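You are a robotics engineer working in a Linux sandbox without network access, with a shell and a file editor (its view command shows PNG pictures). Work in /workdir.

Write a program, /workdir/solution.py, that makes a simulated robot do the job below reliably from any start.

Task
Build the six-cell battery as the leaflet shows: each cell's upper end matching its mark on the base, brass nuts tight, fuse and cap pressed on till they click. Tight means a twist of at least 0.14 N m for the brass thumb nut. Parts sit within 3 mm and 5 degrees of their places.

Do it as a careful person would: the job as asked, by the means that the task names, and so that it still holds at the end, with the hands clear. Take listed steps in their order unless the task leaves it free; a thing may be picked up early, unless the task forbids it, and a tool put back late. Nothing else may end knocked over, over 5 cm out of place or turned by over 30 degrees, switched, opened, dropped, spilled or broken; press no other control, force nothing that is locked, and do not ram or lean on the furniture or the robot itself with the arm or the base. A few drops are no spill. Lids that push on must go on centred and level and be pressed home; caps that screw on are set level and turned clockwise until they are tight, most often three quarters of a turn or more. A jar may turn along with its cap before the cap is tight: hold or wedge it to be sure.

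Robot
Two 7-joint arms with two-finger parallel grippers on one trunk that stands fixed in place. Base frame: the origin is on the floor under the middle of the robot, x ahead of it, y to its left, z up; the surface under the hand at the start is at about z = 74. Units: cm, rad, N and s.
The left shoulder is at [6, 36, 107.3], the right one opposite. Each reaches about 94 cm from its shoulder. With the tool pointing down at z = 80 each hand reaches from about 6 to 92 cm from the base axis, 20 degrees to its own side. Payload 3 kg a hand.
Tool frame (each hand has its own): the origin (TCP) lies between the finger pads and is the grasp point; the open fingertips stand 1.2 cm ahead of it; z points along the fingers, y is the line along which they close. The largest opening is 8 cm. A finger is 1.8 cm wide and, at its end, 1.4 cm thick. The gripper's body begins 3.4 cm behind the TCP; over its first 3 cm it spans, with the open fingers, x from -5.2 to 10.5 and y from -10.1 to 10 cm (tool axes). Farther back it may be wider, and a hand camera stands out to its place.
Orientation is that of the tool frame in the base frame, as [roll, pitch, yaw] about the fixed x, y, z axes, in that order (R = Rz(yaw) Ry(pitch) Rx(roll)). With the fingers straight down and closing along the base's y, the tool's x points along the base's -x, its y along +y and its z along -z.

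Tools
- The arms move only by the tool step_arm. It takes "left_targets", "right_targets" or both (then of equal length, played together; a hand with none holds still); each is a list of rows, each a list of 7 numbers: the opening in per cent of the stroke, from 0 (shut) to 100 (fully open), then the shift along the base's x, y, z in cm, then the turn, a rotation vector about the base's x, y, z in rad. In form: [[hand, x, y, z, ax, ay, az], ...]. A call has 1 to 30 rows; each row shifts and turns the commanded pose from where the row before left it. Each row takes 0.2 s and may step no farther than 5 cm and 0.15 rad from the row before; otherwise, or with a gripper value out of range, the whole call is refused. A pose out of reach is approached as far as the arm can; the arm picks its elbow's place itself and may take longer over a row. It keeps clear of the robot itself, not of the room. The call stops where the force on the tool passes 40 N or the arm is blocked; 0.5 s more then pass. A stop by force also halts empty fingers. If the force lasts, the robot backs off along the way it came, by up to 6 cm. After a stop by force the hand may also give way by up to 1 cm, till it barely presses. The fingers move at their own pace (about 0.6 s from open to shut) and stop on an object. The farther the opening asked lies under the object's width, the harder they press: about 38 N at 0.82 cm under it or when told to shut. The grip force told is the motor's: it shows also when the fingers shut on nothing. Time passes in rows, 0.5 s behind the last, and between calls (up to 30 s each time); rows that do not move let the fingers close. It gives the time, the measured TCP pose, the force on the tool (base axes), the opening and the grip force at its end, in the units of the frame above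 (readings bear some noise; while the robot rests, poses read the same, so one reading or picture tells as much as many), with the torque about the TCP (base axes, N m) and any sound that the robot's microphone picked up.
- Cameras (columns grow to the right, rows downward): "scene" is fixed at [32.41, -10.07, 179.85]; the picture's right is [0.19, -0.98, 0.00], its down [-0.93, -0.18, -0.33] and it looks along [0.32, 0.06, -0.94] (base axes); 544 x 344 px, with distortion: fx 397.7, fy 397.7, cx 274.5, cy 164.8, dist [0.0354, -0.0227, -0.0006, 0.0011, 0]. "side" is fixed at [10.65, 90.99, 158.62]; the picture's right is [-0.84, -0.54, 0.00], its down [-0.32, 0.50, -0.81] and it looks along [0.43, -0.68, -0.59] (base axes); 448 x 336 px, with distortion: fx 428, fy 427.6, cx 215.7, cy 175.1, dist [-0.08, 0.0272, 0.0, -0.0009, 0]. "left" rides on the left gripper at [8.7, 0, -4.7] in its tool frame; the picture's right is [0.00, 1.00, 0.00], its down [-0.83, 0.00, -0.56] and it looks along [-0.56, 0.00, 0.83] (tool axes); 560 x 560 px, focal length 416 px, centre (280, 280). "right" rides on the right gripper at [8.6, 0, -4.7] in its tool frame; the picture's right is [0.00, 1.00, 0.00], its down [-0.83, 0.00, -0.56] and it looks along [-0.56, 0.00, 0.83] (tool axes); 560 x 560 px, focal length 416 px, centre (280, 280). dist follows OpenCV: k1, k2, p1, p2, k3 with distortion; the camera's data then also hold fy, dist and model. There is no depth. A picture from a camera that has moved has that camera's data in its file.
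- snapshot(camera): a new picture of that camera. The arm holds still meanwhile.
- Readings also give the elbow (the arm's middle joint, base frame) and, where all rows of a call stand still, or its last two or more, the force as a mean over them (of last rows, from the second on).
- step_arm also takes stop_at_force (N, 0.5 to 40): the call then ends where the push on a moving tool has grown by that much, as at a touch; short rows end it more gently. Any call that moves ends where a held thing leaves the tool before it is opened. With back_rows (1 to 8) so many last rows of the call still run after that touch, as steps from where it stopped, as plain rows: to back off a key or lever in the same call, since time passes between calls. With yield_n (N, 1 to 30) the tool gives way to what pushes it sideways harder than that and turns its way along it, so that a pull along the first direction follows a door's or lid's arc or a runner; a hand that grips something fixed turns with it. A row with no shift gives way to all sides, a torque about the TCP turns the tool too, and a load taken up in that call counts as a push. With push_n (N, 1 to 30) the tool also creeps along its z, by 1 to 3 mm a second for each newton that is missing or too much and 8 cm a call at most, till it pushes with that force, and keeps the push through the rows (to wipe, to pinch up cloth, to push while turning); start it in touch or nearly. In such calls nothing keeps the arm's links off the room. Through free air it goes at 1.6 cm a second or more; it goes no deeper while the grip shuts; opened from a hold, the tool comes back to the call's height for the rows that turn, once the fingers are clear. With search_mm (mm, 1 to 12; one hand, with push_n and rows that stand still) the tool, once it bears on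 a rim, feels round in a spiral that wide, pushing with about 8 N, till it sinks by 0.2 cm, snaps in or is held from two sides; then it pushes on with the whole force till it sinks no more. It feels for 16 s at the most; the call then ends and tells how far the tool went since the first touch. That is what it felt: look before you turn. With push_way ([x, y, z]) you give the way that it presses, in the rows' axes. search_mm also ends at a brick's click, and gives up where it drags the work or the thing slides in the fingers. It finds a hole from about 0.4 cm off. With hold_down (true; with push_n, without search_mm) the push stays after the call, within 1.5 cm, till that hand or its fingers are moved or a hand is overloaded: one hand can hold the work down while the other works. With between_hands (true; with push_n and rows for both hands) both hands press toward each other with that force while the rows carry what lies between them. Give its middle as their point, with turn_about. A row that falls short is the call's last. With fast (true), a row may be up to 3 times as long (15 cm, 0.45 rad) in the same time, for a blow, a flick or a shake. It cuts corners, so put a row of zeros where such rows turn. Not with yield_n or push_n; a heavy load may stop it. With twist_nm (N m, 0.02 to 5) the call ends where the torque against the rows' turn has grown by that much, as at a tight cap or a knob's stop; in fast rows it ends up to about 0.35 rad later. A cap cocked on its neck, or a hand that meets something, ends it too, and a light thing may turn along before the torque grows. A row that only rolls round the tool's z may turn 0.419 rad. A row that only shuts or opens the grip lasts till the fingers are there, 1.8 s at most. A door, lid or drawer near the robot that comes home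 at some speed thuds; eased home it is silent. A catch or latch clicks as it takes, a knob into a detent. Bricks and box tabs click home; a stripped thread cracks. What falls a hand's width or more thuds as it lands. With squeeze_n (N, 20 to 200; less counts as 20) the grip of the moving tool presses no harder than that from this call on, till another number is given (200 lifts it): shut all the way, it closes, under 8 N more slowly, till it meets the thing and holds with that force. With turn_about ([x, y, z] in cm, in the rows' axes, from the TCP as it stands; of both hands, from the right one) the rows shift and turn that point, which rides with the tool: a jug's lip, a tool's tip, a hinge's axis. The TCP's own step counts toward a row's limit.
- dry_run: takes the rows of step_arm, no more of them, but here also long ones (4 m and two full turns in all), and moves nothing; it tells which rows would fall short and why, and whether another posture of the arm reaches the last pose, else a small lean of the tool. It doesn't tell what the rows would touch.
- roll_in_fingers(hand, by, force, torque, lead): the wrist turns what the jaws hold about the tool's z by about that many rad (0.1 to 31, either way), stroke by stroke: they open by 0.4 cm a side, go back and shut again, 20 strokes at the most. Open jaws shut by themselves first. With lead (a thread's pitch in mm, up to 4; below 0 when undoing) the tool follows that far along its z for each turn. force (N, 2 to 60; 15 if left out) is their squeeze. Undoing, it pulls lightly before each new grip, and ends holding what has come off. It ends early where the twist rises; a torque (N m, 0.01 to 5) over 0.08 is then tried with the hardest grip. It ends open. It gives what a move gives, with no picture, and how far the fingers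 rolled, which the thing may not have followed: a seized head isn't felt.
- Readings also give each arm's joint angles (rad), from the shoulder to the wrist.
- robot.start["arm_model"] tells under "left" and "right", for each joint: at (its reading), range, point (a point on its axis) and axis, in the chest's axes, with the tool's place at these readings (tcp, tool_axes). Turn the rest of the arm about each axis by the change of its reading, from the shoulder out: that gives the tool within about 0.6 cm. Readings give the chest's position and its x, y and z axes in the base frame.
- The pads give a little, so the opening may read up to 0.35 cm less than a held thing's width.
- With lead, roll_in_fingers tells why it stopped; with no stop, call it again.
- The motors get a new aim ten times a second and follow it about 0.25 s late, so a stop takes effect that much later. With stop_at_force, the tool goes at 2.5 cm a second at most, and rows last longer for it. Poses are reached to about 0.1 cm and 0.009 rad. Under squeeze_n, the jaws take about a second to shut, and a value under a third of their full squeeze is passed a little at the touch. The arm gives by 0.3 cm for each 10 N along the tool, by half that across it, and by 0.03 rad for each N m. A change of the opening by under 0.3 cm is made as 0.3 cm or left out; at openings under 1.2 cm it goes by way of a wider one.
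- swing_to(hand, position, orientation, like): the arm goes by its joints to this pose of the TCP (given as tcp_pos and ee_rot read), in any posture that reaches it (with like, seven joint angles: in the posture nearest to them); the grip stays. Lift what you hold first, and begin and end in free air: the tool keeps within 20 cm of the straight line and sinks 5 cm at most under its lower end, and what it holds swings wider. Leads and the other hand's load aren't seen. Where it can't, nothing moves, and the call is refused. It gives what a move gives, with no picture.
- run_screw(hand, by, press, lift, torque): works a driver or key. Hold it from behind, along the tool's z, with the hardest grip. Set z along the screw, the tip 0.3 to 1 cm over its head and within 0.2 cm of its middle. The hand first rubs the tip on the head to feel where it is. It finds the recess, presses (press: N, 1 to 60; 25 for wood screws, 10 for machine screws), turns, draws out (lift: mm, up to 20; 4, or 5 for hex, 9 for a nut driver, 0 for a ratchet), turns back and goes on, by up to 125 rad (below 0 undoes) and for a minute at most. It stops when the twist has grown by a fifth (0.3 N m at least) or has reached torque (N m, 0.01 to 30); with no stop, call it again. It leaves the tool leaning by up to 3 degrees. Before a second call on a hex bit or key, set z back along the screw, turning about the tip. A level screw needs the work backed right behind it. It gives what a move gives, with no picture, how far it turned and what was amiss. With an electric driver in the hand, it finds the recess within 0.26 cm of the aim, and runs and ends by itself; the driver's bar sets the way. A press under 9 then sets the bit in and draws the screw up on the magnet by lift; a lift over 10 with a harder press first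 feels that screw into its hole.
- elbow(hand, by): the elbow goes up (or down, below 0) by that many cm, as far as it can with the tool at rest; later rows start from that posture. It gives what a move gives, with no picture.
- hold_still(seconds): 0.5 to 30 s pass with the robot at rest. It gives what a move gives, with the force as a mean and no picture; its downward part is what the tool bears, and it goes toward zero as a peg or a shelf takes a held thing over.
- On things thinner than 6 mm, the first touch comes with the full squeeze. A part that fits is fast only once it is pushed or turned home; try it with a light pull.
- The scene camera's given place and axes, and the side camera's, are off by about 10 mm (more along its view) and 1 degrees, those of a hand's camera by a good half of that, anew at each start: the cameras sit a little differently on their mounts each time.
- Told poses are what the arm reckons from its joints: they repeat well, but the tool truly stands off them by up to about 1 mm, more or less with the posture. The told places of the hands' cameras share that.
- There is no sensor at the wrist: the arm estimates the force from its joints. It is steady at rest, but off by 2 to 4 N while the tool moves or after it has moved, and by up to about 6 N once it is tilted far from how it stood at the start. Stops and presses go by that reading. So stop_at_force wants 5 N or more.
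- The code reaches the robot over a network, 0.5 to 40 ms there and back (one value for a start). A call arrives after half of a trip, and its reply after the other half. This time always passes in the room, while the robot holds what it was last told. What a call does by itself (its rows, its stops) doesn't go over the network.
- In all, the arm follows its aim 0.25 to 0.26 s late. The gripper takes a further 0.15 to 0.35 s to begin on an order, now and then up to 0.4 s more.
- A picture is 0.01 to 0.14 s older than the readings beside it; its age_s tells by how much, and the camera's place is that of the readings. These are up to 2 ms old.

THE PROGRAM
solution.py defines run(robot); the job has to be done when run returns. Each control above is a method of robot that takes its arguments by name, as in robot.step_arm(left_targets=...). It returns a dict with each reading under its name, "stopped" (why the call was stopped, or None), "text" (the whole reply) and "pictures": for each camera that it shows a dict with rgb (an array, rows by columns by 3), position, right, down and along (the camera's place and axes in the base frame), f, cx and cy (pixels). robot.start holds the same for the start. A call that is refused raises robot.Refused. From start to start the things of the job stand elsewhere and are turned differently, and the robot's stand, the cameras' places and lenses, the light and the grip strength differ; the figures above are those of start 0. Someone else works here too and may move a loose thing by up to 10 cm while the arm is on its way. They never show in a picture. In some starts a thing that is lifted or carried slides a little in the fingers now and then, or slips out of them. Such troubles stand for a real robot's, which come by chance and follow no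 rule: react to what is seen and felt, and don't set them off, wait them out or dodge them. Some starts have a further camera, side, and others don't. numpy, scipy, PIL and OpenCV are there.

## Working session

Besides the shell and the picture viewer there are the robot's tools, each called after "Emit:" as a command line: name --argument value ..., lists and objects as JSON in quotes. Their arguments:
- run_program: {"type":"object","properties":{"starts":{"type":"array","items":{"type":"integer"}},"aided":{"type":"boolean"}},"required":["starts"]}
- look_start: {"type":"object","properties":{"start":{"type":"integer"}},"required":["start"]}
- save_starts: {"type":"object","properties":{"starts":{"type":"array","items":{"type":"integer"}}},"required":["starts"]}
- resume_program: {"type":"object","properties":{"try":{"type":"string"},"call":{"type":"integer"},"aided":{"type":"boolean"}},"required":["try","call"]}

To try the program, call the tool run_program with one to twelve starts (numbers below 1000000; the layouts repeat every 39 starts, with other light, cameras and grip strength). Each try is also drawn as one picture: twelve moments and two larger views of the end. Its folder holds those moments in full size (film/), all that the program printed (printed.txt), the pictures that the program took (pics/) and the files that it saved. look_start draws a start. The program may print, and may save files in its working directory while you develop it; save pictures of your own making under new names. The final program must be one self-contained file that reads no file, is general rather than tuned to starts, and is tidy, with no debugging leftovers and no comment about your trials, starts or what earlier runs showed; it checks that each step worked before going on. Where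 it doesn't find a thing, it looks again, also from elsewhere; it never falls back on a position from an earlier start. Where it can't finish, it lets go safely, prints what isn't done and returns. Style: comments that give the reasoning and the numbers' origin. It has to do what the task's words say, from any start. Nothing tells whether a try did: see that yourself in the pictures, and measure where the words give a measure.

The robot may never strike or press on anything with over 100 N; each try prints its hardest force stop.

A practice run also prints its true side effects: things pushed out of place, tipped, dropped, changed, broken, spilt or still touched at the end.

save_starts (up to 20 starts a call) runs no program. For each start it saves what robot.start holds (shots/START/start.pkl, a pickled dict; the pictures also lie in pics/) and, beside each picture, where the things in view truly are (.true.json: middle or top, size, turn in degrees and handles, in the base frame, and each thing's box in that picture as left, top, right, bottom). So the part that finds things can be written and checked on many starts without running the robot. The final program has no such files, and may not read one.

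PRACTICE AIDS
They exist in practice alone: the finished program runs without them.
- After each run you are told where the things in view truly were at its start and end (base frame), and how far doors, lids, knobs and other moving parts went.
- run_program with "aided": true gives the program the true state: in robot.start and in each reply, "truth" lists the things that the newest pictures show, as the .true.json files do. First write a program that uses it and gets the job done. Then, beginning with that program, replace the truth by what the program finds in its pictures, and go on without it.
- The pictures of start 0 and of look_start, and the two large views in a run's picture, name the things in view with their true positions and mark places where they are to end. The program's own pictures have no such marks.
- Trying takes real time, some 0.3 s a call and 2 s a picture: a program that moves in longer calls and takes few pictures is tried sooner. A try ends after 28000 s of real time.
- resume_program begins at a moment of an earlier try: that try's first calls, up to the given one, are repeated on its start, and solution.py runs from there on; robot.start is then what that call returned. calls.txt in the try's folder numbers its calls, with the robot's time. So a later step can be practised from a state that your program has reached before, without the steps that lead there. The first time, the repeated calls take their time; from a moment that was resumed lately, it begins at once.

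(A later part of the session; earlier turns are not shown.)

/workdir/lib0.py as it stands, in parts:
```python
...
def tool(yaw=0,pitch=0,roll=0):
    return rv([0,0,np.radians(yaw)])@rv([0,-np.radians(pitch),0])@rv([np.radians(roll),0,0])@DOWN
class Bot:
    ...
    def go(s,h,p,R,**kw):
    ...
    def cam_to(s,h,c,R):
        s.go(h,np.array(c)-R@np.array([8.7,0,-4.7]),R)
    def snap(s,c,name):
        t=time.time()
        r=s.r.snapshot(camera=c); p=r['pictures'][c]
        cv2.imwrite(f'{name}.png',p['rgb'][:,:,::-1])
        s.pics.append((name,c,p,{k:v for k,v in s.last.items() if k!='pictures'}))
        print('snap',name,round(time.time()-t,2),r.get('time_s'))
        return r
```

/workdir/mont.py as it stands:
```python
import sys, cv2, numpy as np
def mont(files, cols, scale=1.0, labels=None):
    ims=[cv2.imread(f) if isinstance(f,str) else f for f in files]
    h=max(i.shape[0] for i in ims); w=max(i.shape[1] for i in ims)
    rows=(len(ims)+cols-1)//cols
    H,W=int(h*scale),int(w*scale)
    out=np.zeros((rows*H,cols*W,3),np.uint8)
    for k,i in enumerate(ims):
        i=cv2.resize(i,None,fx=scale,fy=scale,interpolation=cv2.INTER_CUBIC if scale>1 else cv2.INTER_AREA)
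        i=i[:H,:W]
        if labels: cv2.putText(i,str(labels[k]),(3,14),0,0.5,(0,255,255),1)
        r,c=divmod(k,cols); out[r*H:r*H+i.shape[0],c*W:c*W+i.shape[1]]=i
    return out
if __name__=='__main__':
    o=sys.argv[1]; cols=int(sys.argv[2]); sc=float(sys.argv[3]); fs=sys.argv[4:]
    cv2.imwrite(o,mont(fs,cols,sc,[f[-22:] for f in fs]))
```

View /workdir/tmp/a.png

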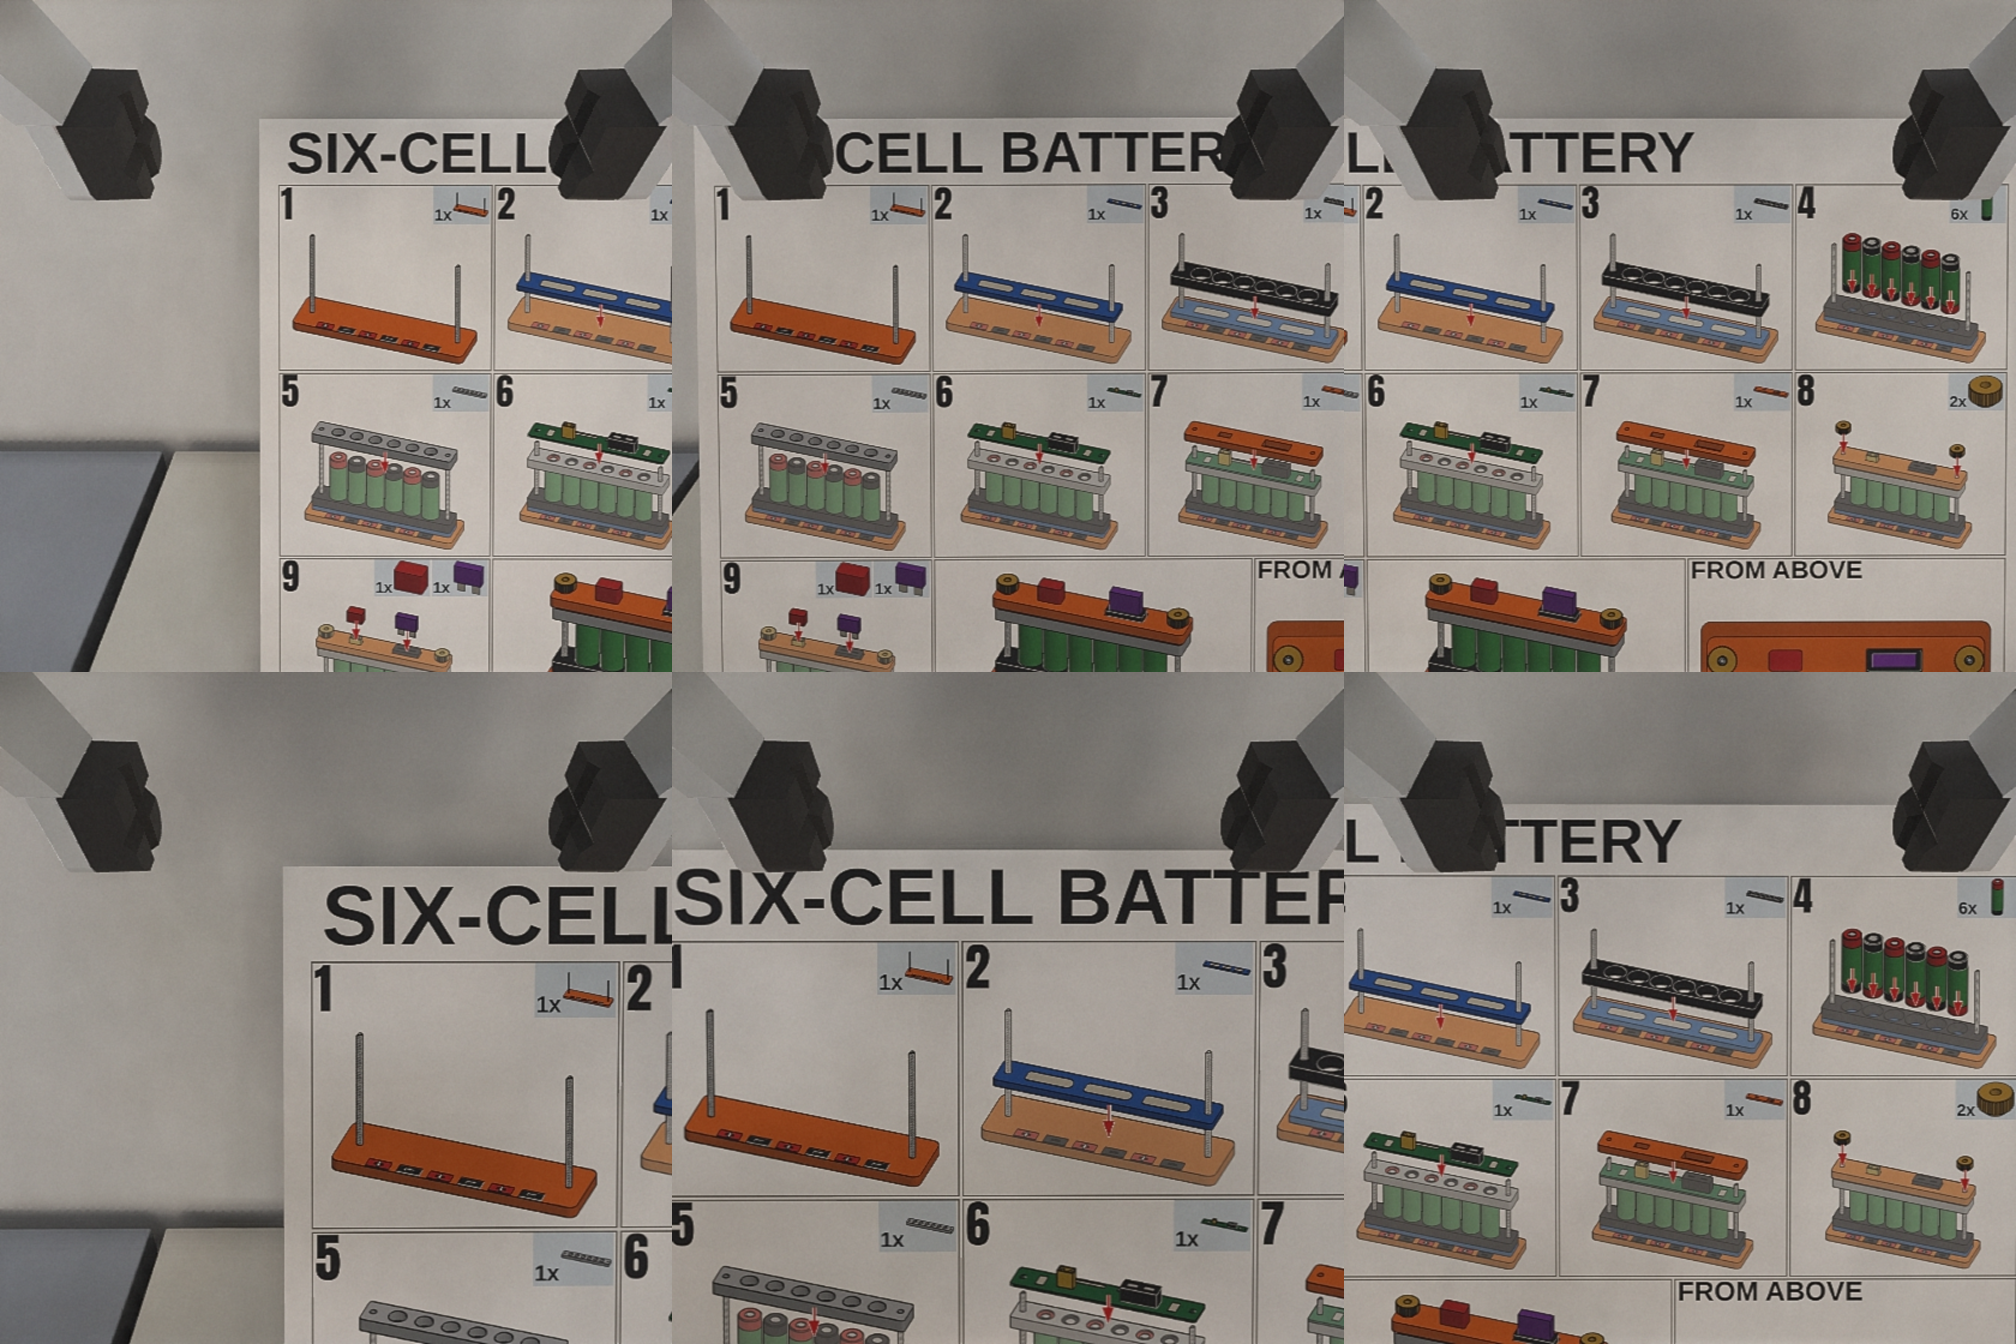

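View /workdir/tmp/b.png

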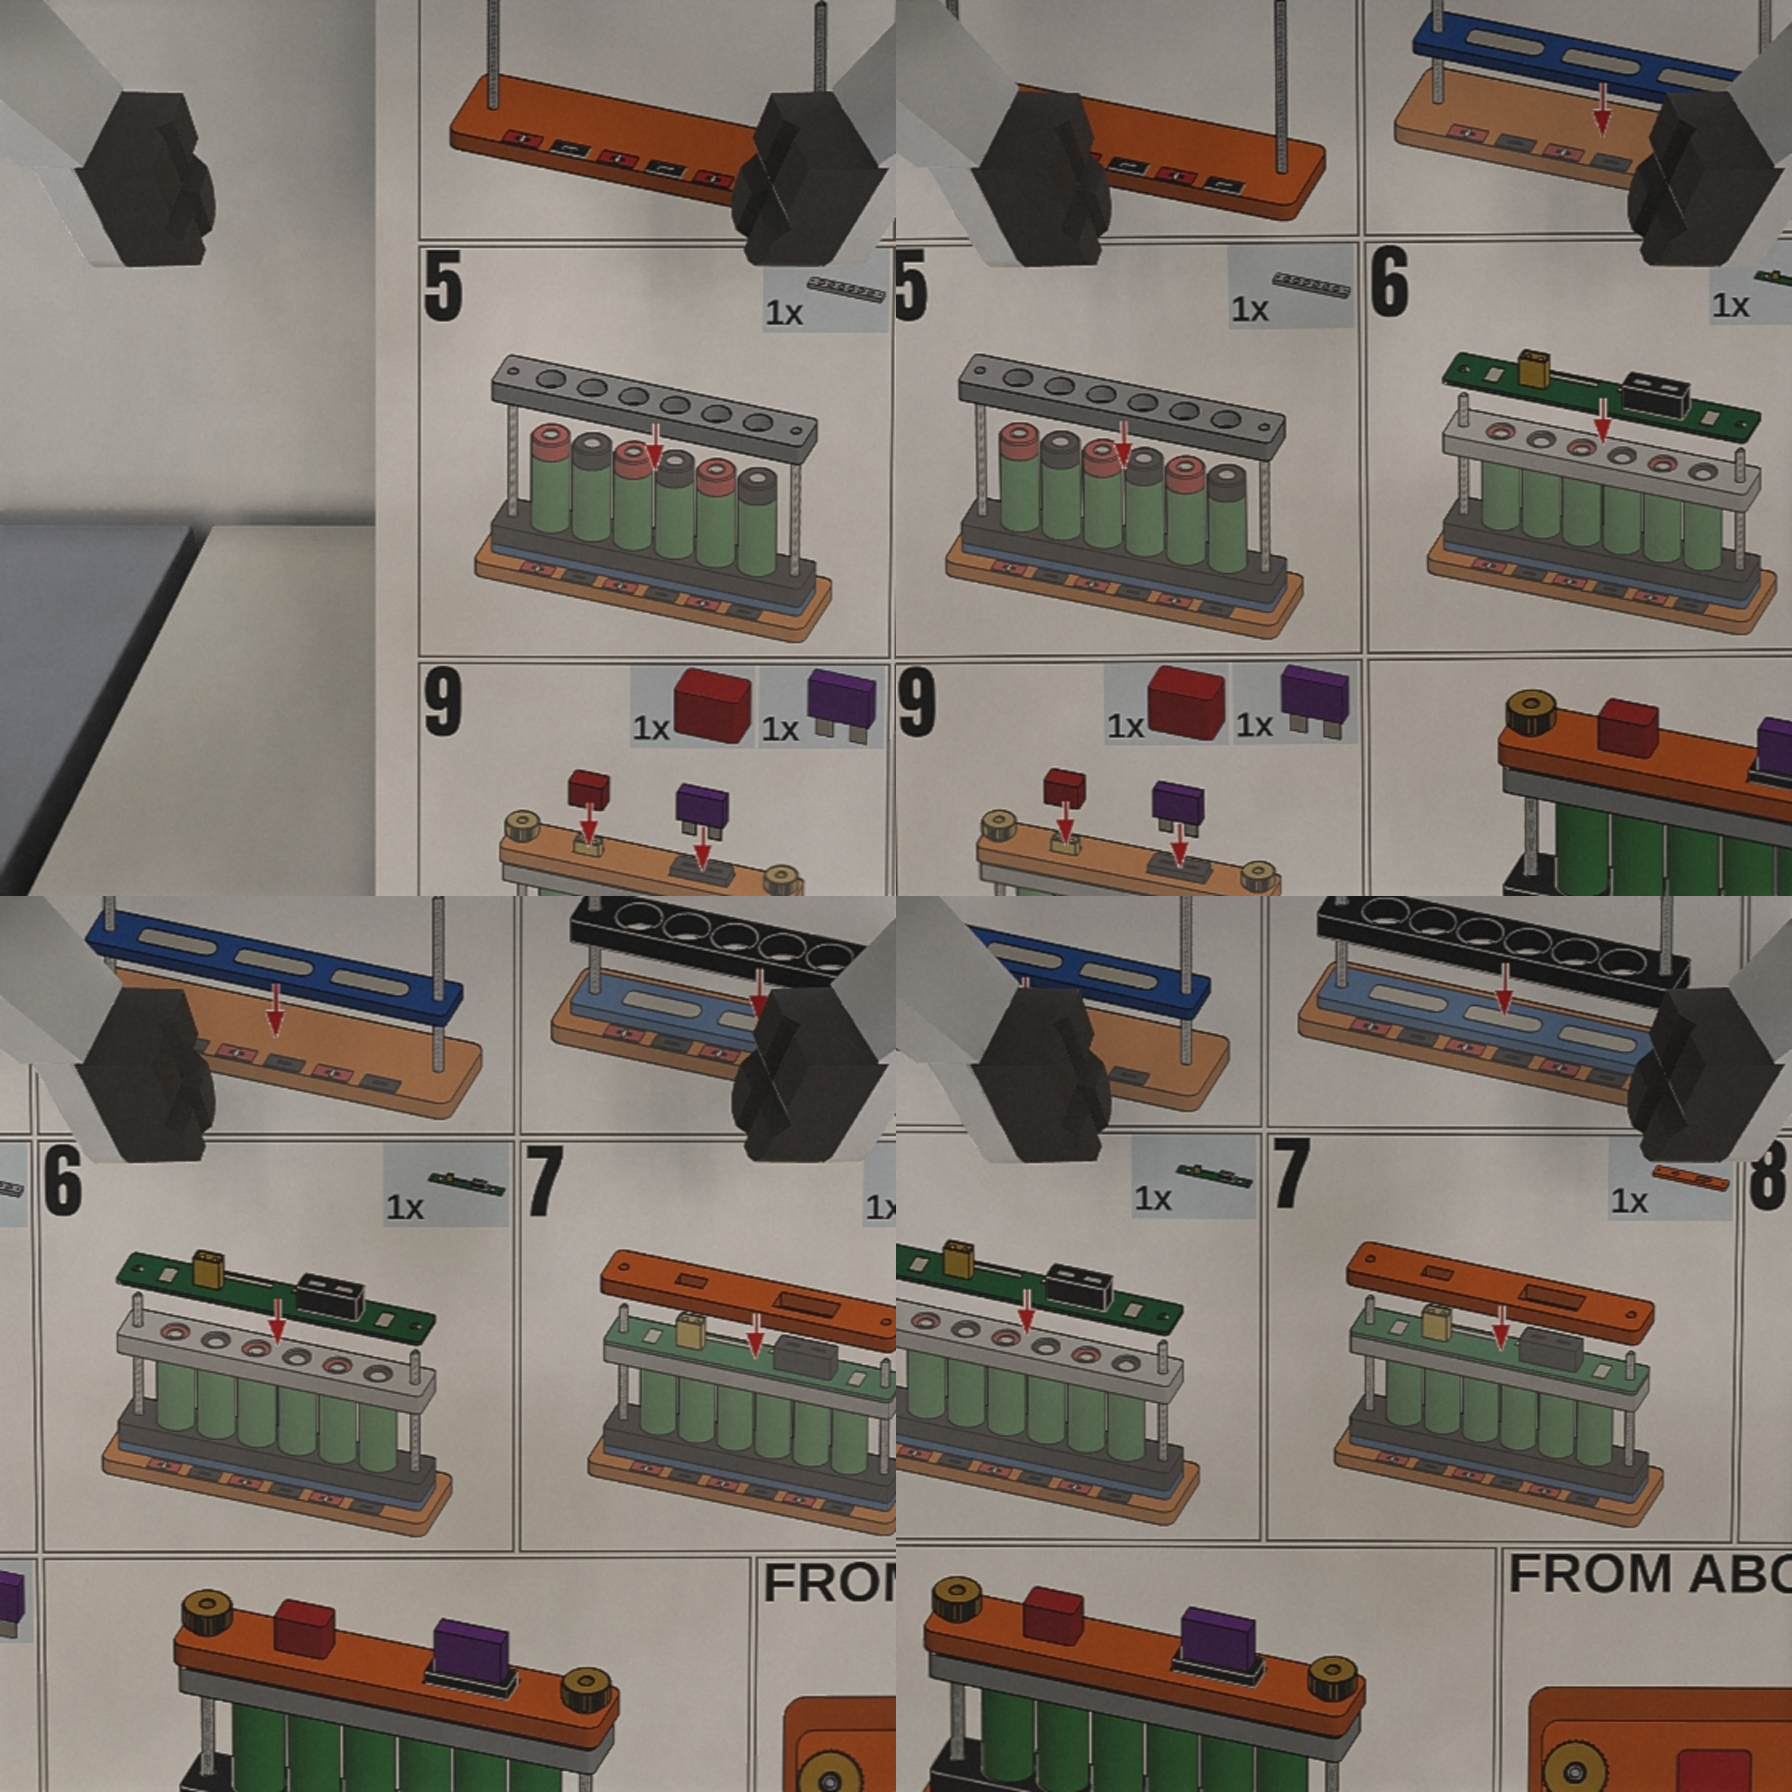

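View /workdir/runs/003_start36/film.png

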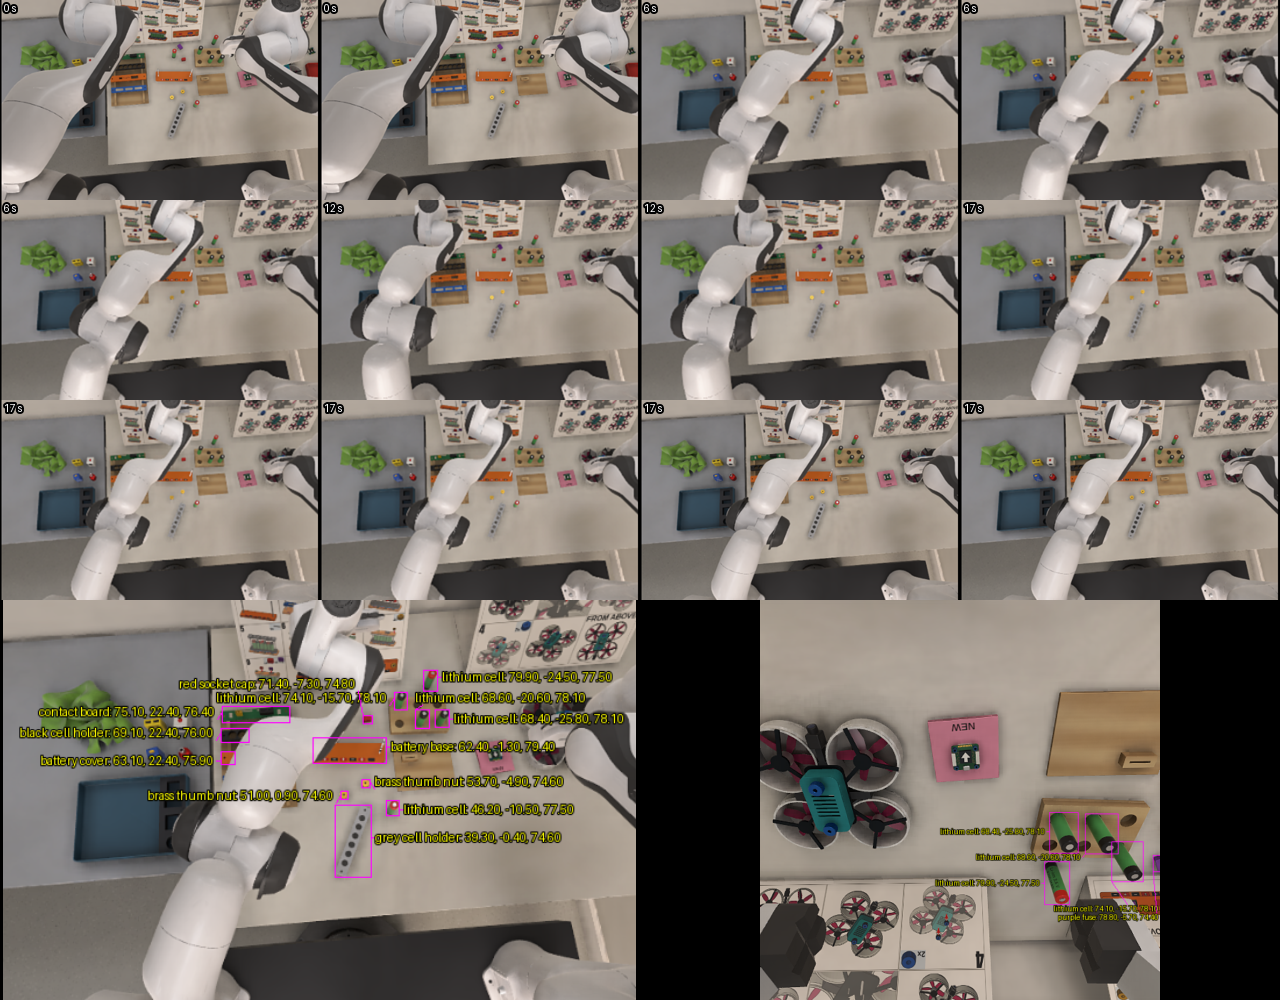

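```bash
cd /workdir; cat lib0.py > solution.py; cat >> solution.py <<'E'
def run(robot):
    b=Bot(robot)
    T={t['name']:t for t in robot.start['truth']}
    b.go('right',[50,-40,105],tool())
    def look(h,name,p,d,yaw=0,pitch=-34):
        R=tool(yaw,pitch); ax=R@np.array([-0.56,0,0.83]); ax/=np.linalg.norm(ax)
        b.cam_to(h,np.array(p)-d*ax,R); b.snap(h,name)
    for n,k in [('link strip','link'),('battery cover','cover'),('black cell holder','black'),('contact board','board')]:
        look('left',k+'0',T[n]['centre'],18)
    for n,k in [('link strip','link'),('battery cover','cover'),('black cell holder','black'),('contact board','board')]:
        look('left',k+'1',T[n]['centre'],18,0,5)
    c=np.array(T['contact board']['centre'])
    look('left','board2',c+[0,3,0],13)
    look('left','board3',c+[0,-3,0],13)
    b.go('left',[60,15,100],tool())
    look('left','base0',[62.4,-1.3,75],24)
    look('left','base1',[62.4,-1.3,79],22,0,10)
    look('left','base2',[63,6.7,84.8],12,0,10)
    look('left','base3',[63,6.7,84.8],13,0,-25)
    look('left','grey0',T['grey cell holder']['centre'],19,-27+90-0,-34)
    b.go('left',[55,35,105],tool())
    look('right','fuse0',T['purple fuse']['centre'],16,0,-20)
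    look('right','cap0',T['red socket cap']['centre'],16,0,-20)
    b.go('right',[55,-20,100],tool())
    look('right','nut0',[53.7,-4.9,74.6],14,0,-20)
    look('right','cell0',[46.2,-10.5,79],14,0,0)
    look('right','rack0',[70,-20,79],18,0,0)
    b.go('right',[55,-30,100],tool())
    # the right camera looks at the left gripper
    b.go('left',[55,10,100],tool())
    R=tool(90,56)
    b.cam_to('right',[55,-22,108],R); b.snap('right','grip0')
    b.go('left',[55,10,100],tool(-90)); b.snap('right','grip1')
    b.go('left',[55,10,100],tool(-45)); b.snap('right','grip2')
    pickle.dump(b.pics,open('pics.pkl','wb'))
E
```

```text
(no output)
```

Emit:
run_program --starts '[36]' --aided true

```text
start 36: the program ran to its end; ended at 54 s after 52 calls; force stops 0; side effects: none; picture: runs/004_start36/film.png
truly, at the start (base frame, cm): battery base middle [62.4, -1.3, 79.4], turned -95.0 degrees; link strip middle [57.1, 22.3, 75.7], turned -90.0 degrees; black cell holder middle [69.1, 22.4, 76.0], turned -90.0 degrees; grey cell holder middle [39.3, -0.4, 74.6], turned 153.0 degrees; contact board middle [75.1, 22.4, 76.4], turned -90.0 degrees; battery cover middle [63.1, 22.4, 75.9], turned -90.0 degrees; lithium cell middle [46.2, -10.5, 77.5], turned 89.0 degrees; lithium cell middle [68.6, -20.6, 78.1], turned -93.0 degrees; lithium cell middle [79.9, -24.5, 77.5], turned -46.0 degrees; lithium cell middle [74.1, -15.7, 78.1], turned -93.0 degrees; lithium cell middle [73.9, -2.3, 77.5], turned -17.0 degrees; lithium cell middle [68.4, -25.8, 78.1], turned -93.0 degrees; brass thumb nut middle [53.7, -4.9, 74.6], turned 130.0 degrees; brass thumb nut middle [51.0, 0.9, 74.6], turned -24.0 degrees; purple fuse middle [78.8, -5.7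, 74.4], turned 29.0 degrees; red socket cap middle [71.4, -7.3, 74.8], turned 94.0 degrees
truly, at the end (base frame, cm): battery base middle [62.4, -1.3, 79.4], turned -95.0 degrees; link strip middle [57.1, 22.3, 75.7], turned -90.0 degrees; black cell holder middle [69.1, 22.4, 76.0], turned -90.0 degrees; grey cell holder middle [39.3, -0.4, 74.6], turned 153.0 degrees; contact board middle [75.1, 22.4, 76.4], turned -90.0 degrees; battery cover middle [63.1, 22.4, 75.9], turned -90.0 degrees; lithium cell middle [46.2, -10.5, 77.5], turned 89.0 degrees; lithium cell middle [68.6, -20.6, 78.1], turned -93.0 degrees; lithium cell middle [79.9, -24.5, 77.5], turned -46.0 degrees; lithium cell middle [74.1, -15.7, 78.1], turned -93.0 degrees; lithium cell middle [73.9, -2.3, 77.5], turned -17.0 degrees; lithium cell middle [68.4, -25.8, 78.1], turned -93.0 degrees; brass thumb nut middle [53.7, -4.9, 74.6], turned 130.0 degrees; brass thumb nut middle [51.0, 0.9, 74.6], turned -24.0 degrees; purple fuse middle [78.8, -5.7, 74.4], turned 29.0 degrees; red socket cap middle [71.4, -7.3, 74.8], turned 94.0 degrees
left [79.68 19.4  80.64] [77.58, 24.25, 82.46] None [] 0.23 14.0 [0.119, 1.335, 0.093, 0.494, -0.028, 1.688, 0.159]
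snap board3 0.34 None
go left [ 60  15 100] [59.9, 15.01, 100.01] None [] 0.58 16.7 [0.208, 0.168, 0.171, 2.047, -0.04, 0.927, 0.396]
go left [66.98 -1.3  90.24] [66.4, 0.19, 91.18] None [] 0.61 18.7 [0.391, 1.216, 0.225, 0.518, 0.051, 1.888, 0.529]
snap base0 0.46 None
go left [56.5  -1.3  91.71] [56.53, -1.24, 91.67] None [] 0.49 20.7 [0.494, 0.379, 0.161, 2.021, -0.274, 0.625, 0.852]
snap base1 0.4 None
go left [64.05  6.7  90.31] [63.99, 6.68, 90.38] None [] 0.33 21.9 [0.353, 0.45, 0.129, 1.951, -0.236, 0.597, 0.648]
snap base2 0.44 None
go left [66.86  6.7  89.7 ] [66.8, 6.71, 89.64] None [] 0.48 23.6 [0.262, 0.876, 0.218, 1.166, 0.005, 1.513, 0.435]
snap base3 0.33 None
go left [41.38  3.68 84.84] [41.36, 3.71, 84.85] None [] 0.47 25.8 [0.204, 0.262, 0.426, 2.445, 0.976, 0.588, 0.859]
snap grey0 0.36 None
go left [ 55  35 105] [55.15, 35.03, 104.99] None [] 0.5 28.2 [-0.063, -0.141, 0.082, 2.288, 0.009, 1.0, 0.003]
go right [81.5  -5.7  82.53] [76.4, -11.09, 86.05] None [] 0.88 31.4 [0.29, 1.302, 0.094, 0.468, 0.0, 1.655, 0.328]
snap fuse0 0.41 None
go right [74.1  -7.3  82.93] [73.86, -7.4, 82.95] None [] 0.25 32.5 [0.33, 1.333, 0.113, 0.492, 0.019, 1.646, 0.375]
snap cap0 0.34 None
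go right [ 55 -20 100] [55.32, -19.87, 100.0] None [] 0.64 35.7 [0.202, 0.0, 0.115, 2.265, -0.003, 0.871, 0.321]
go right [56.88 -4.9  80.79] [56.87, -4.94, 80.88] None [] 0.56 38.2 [0.33, 0.682, 0.195, 1.761, 0.052, 1.014, 0.463]
snap nut0 0.35 None
go right [ 47.07 -10.5   85.91] [47.02, -10.55, 85.92] None [] 0.26 39.4 [0.389, 0.197, 0.159, 2.461, -0.061, 0.485, 0.606]
snap cell0 0.34 None
go right [ 68.63 -20.    89.22] [68.6, -19.9, 89.23] None [] 0.45 41.9 [0.192, 0.51, 0.066, 1.834, -0.049, 0.798, 0.283]
snap rack0 0.41 None
go right [ 55 -30 100] [55.0, -30.04, 99.94] None [] 0.38 43.5 [0.091, -0.072, 0.03, 2.353, 0.0, 0.855, 0.119]
go left [ 55  10 100] [54.91, 9.92, 100.06] None [] 0.4 45.2 [0.169, 0.103, 0.326, 2.136, -0.045, 0.906, 0.522]
go right [ 55.   -13.24 112.58] [55.06, -13.34, 112.54] None [] 0.78 49.1 [0.419, -0.124, -0.229, 2.236, 1.084, 1.117, -1.946]
snap grip0 0.66 None
go left [ 55  10 100] [54.97, 9.96, 100.02] None [] 0.64 52.0 [0.096, 0.108, 0.4, 2.135, -0.052, 0.909, -1.045]
snap grip1 0.37 None
go left [ 55  10 100] [54.97, 10.09, 100.05] None [] 0.41 54.0 [0.14, 0.105, 0.354, 2.136, -0.051, 0.908, -0.26]
snap grip2 0.4 None
```

```bash
cd /workdir; d=runs/004_start36; python3 mont.py tmp/a.png 3 1.2 $d/{link0,cover0,black0,board0,board1,board2,cover1,black1,grey0}.png; python3 mont.py tmp/b.png 3 1.2 $d/{base0,base1,base2,base3,fuse0,cap0,nut0,cell0,rack0}.png;  python3 mont.py tmp/c.png 3 1.2 $d/grip{0,1,2}.png
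```

```text
(no output)
```

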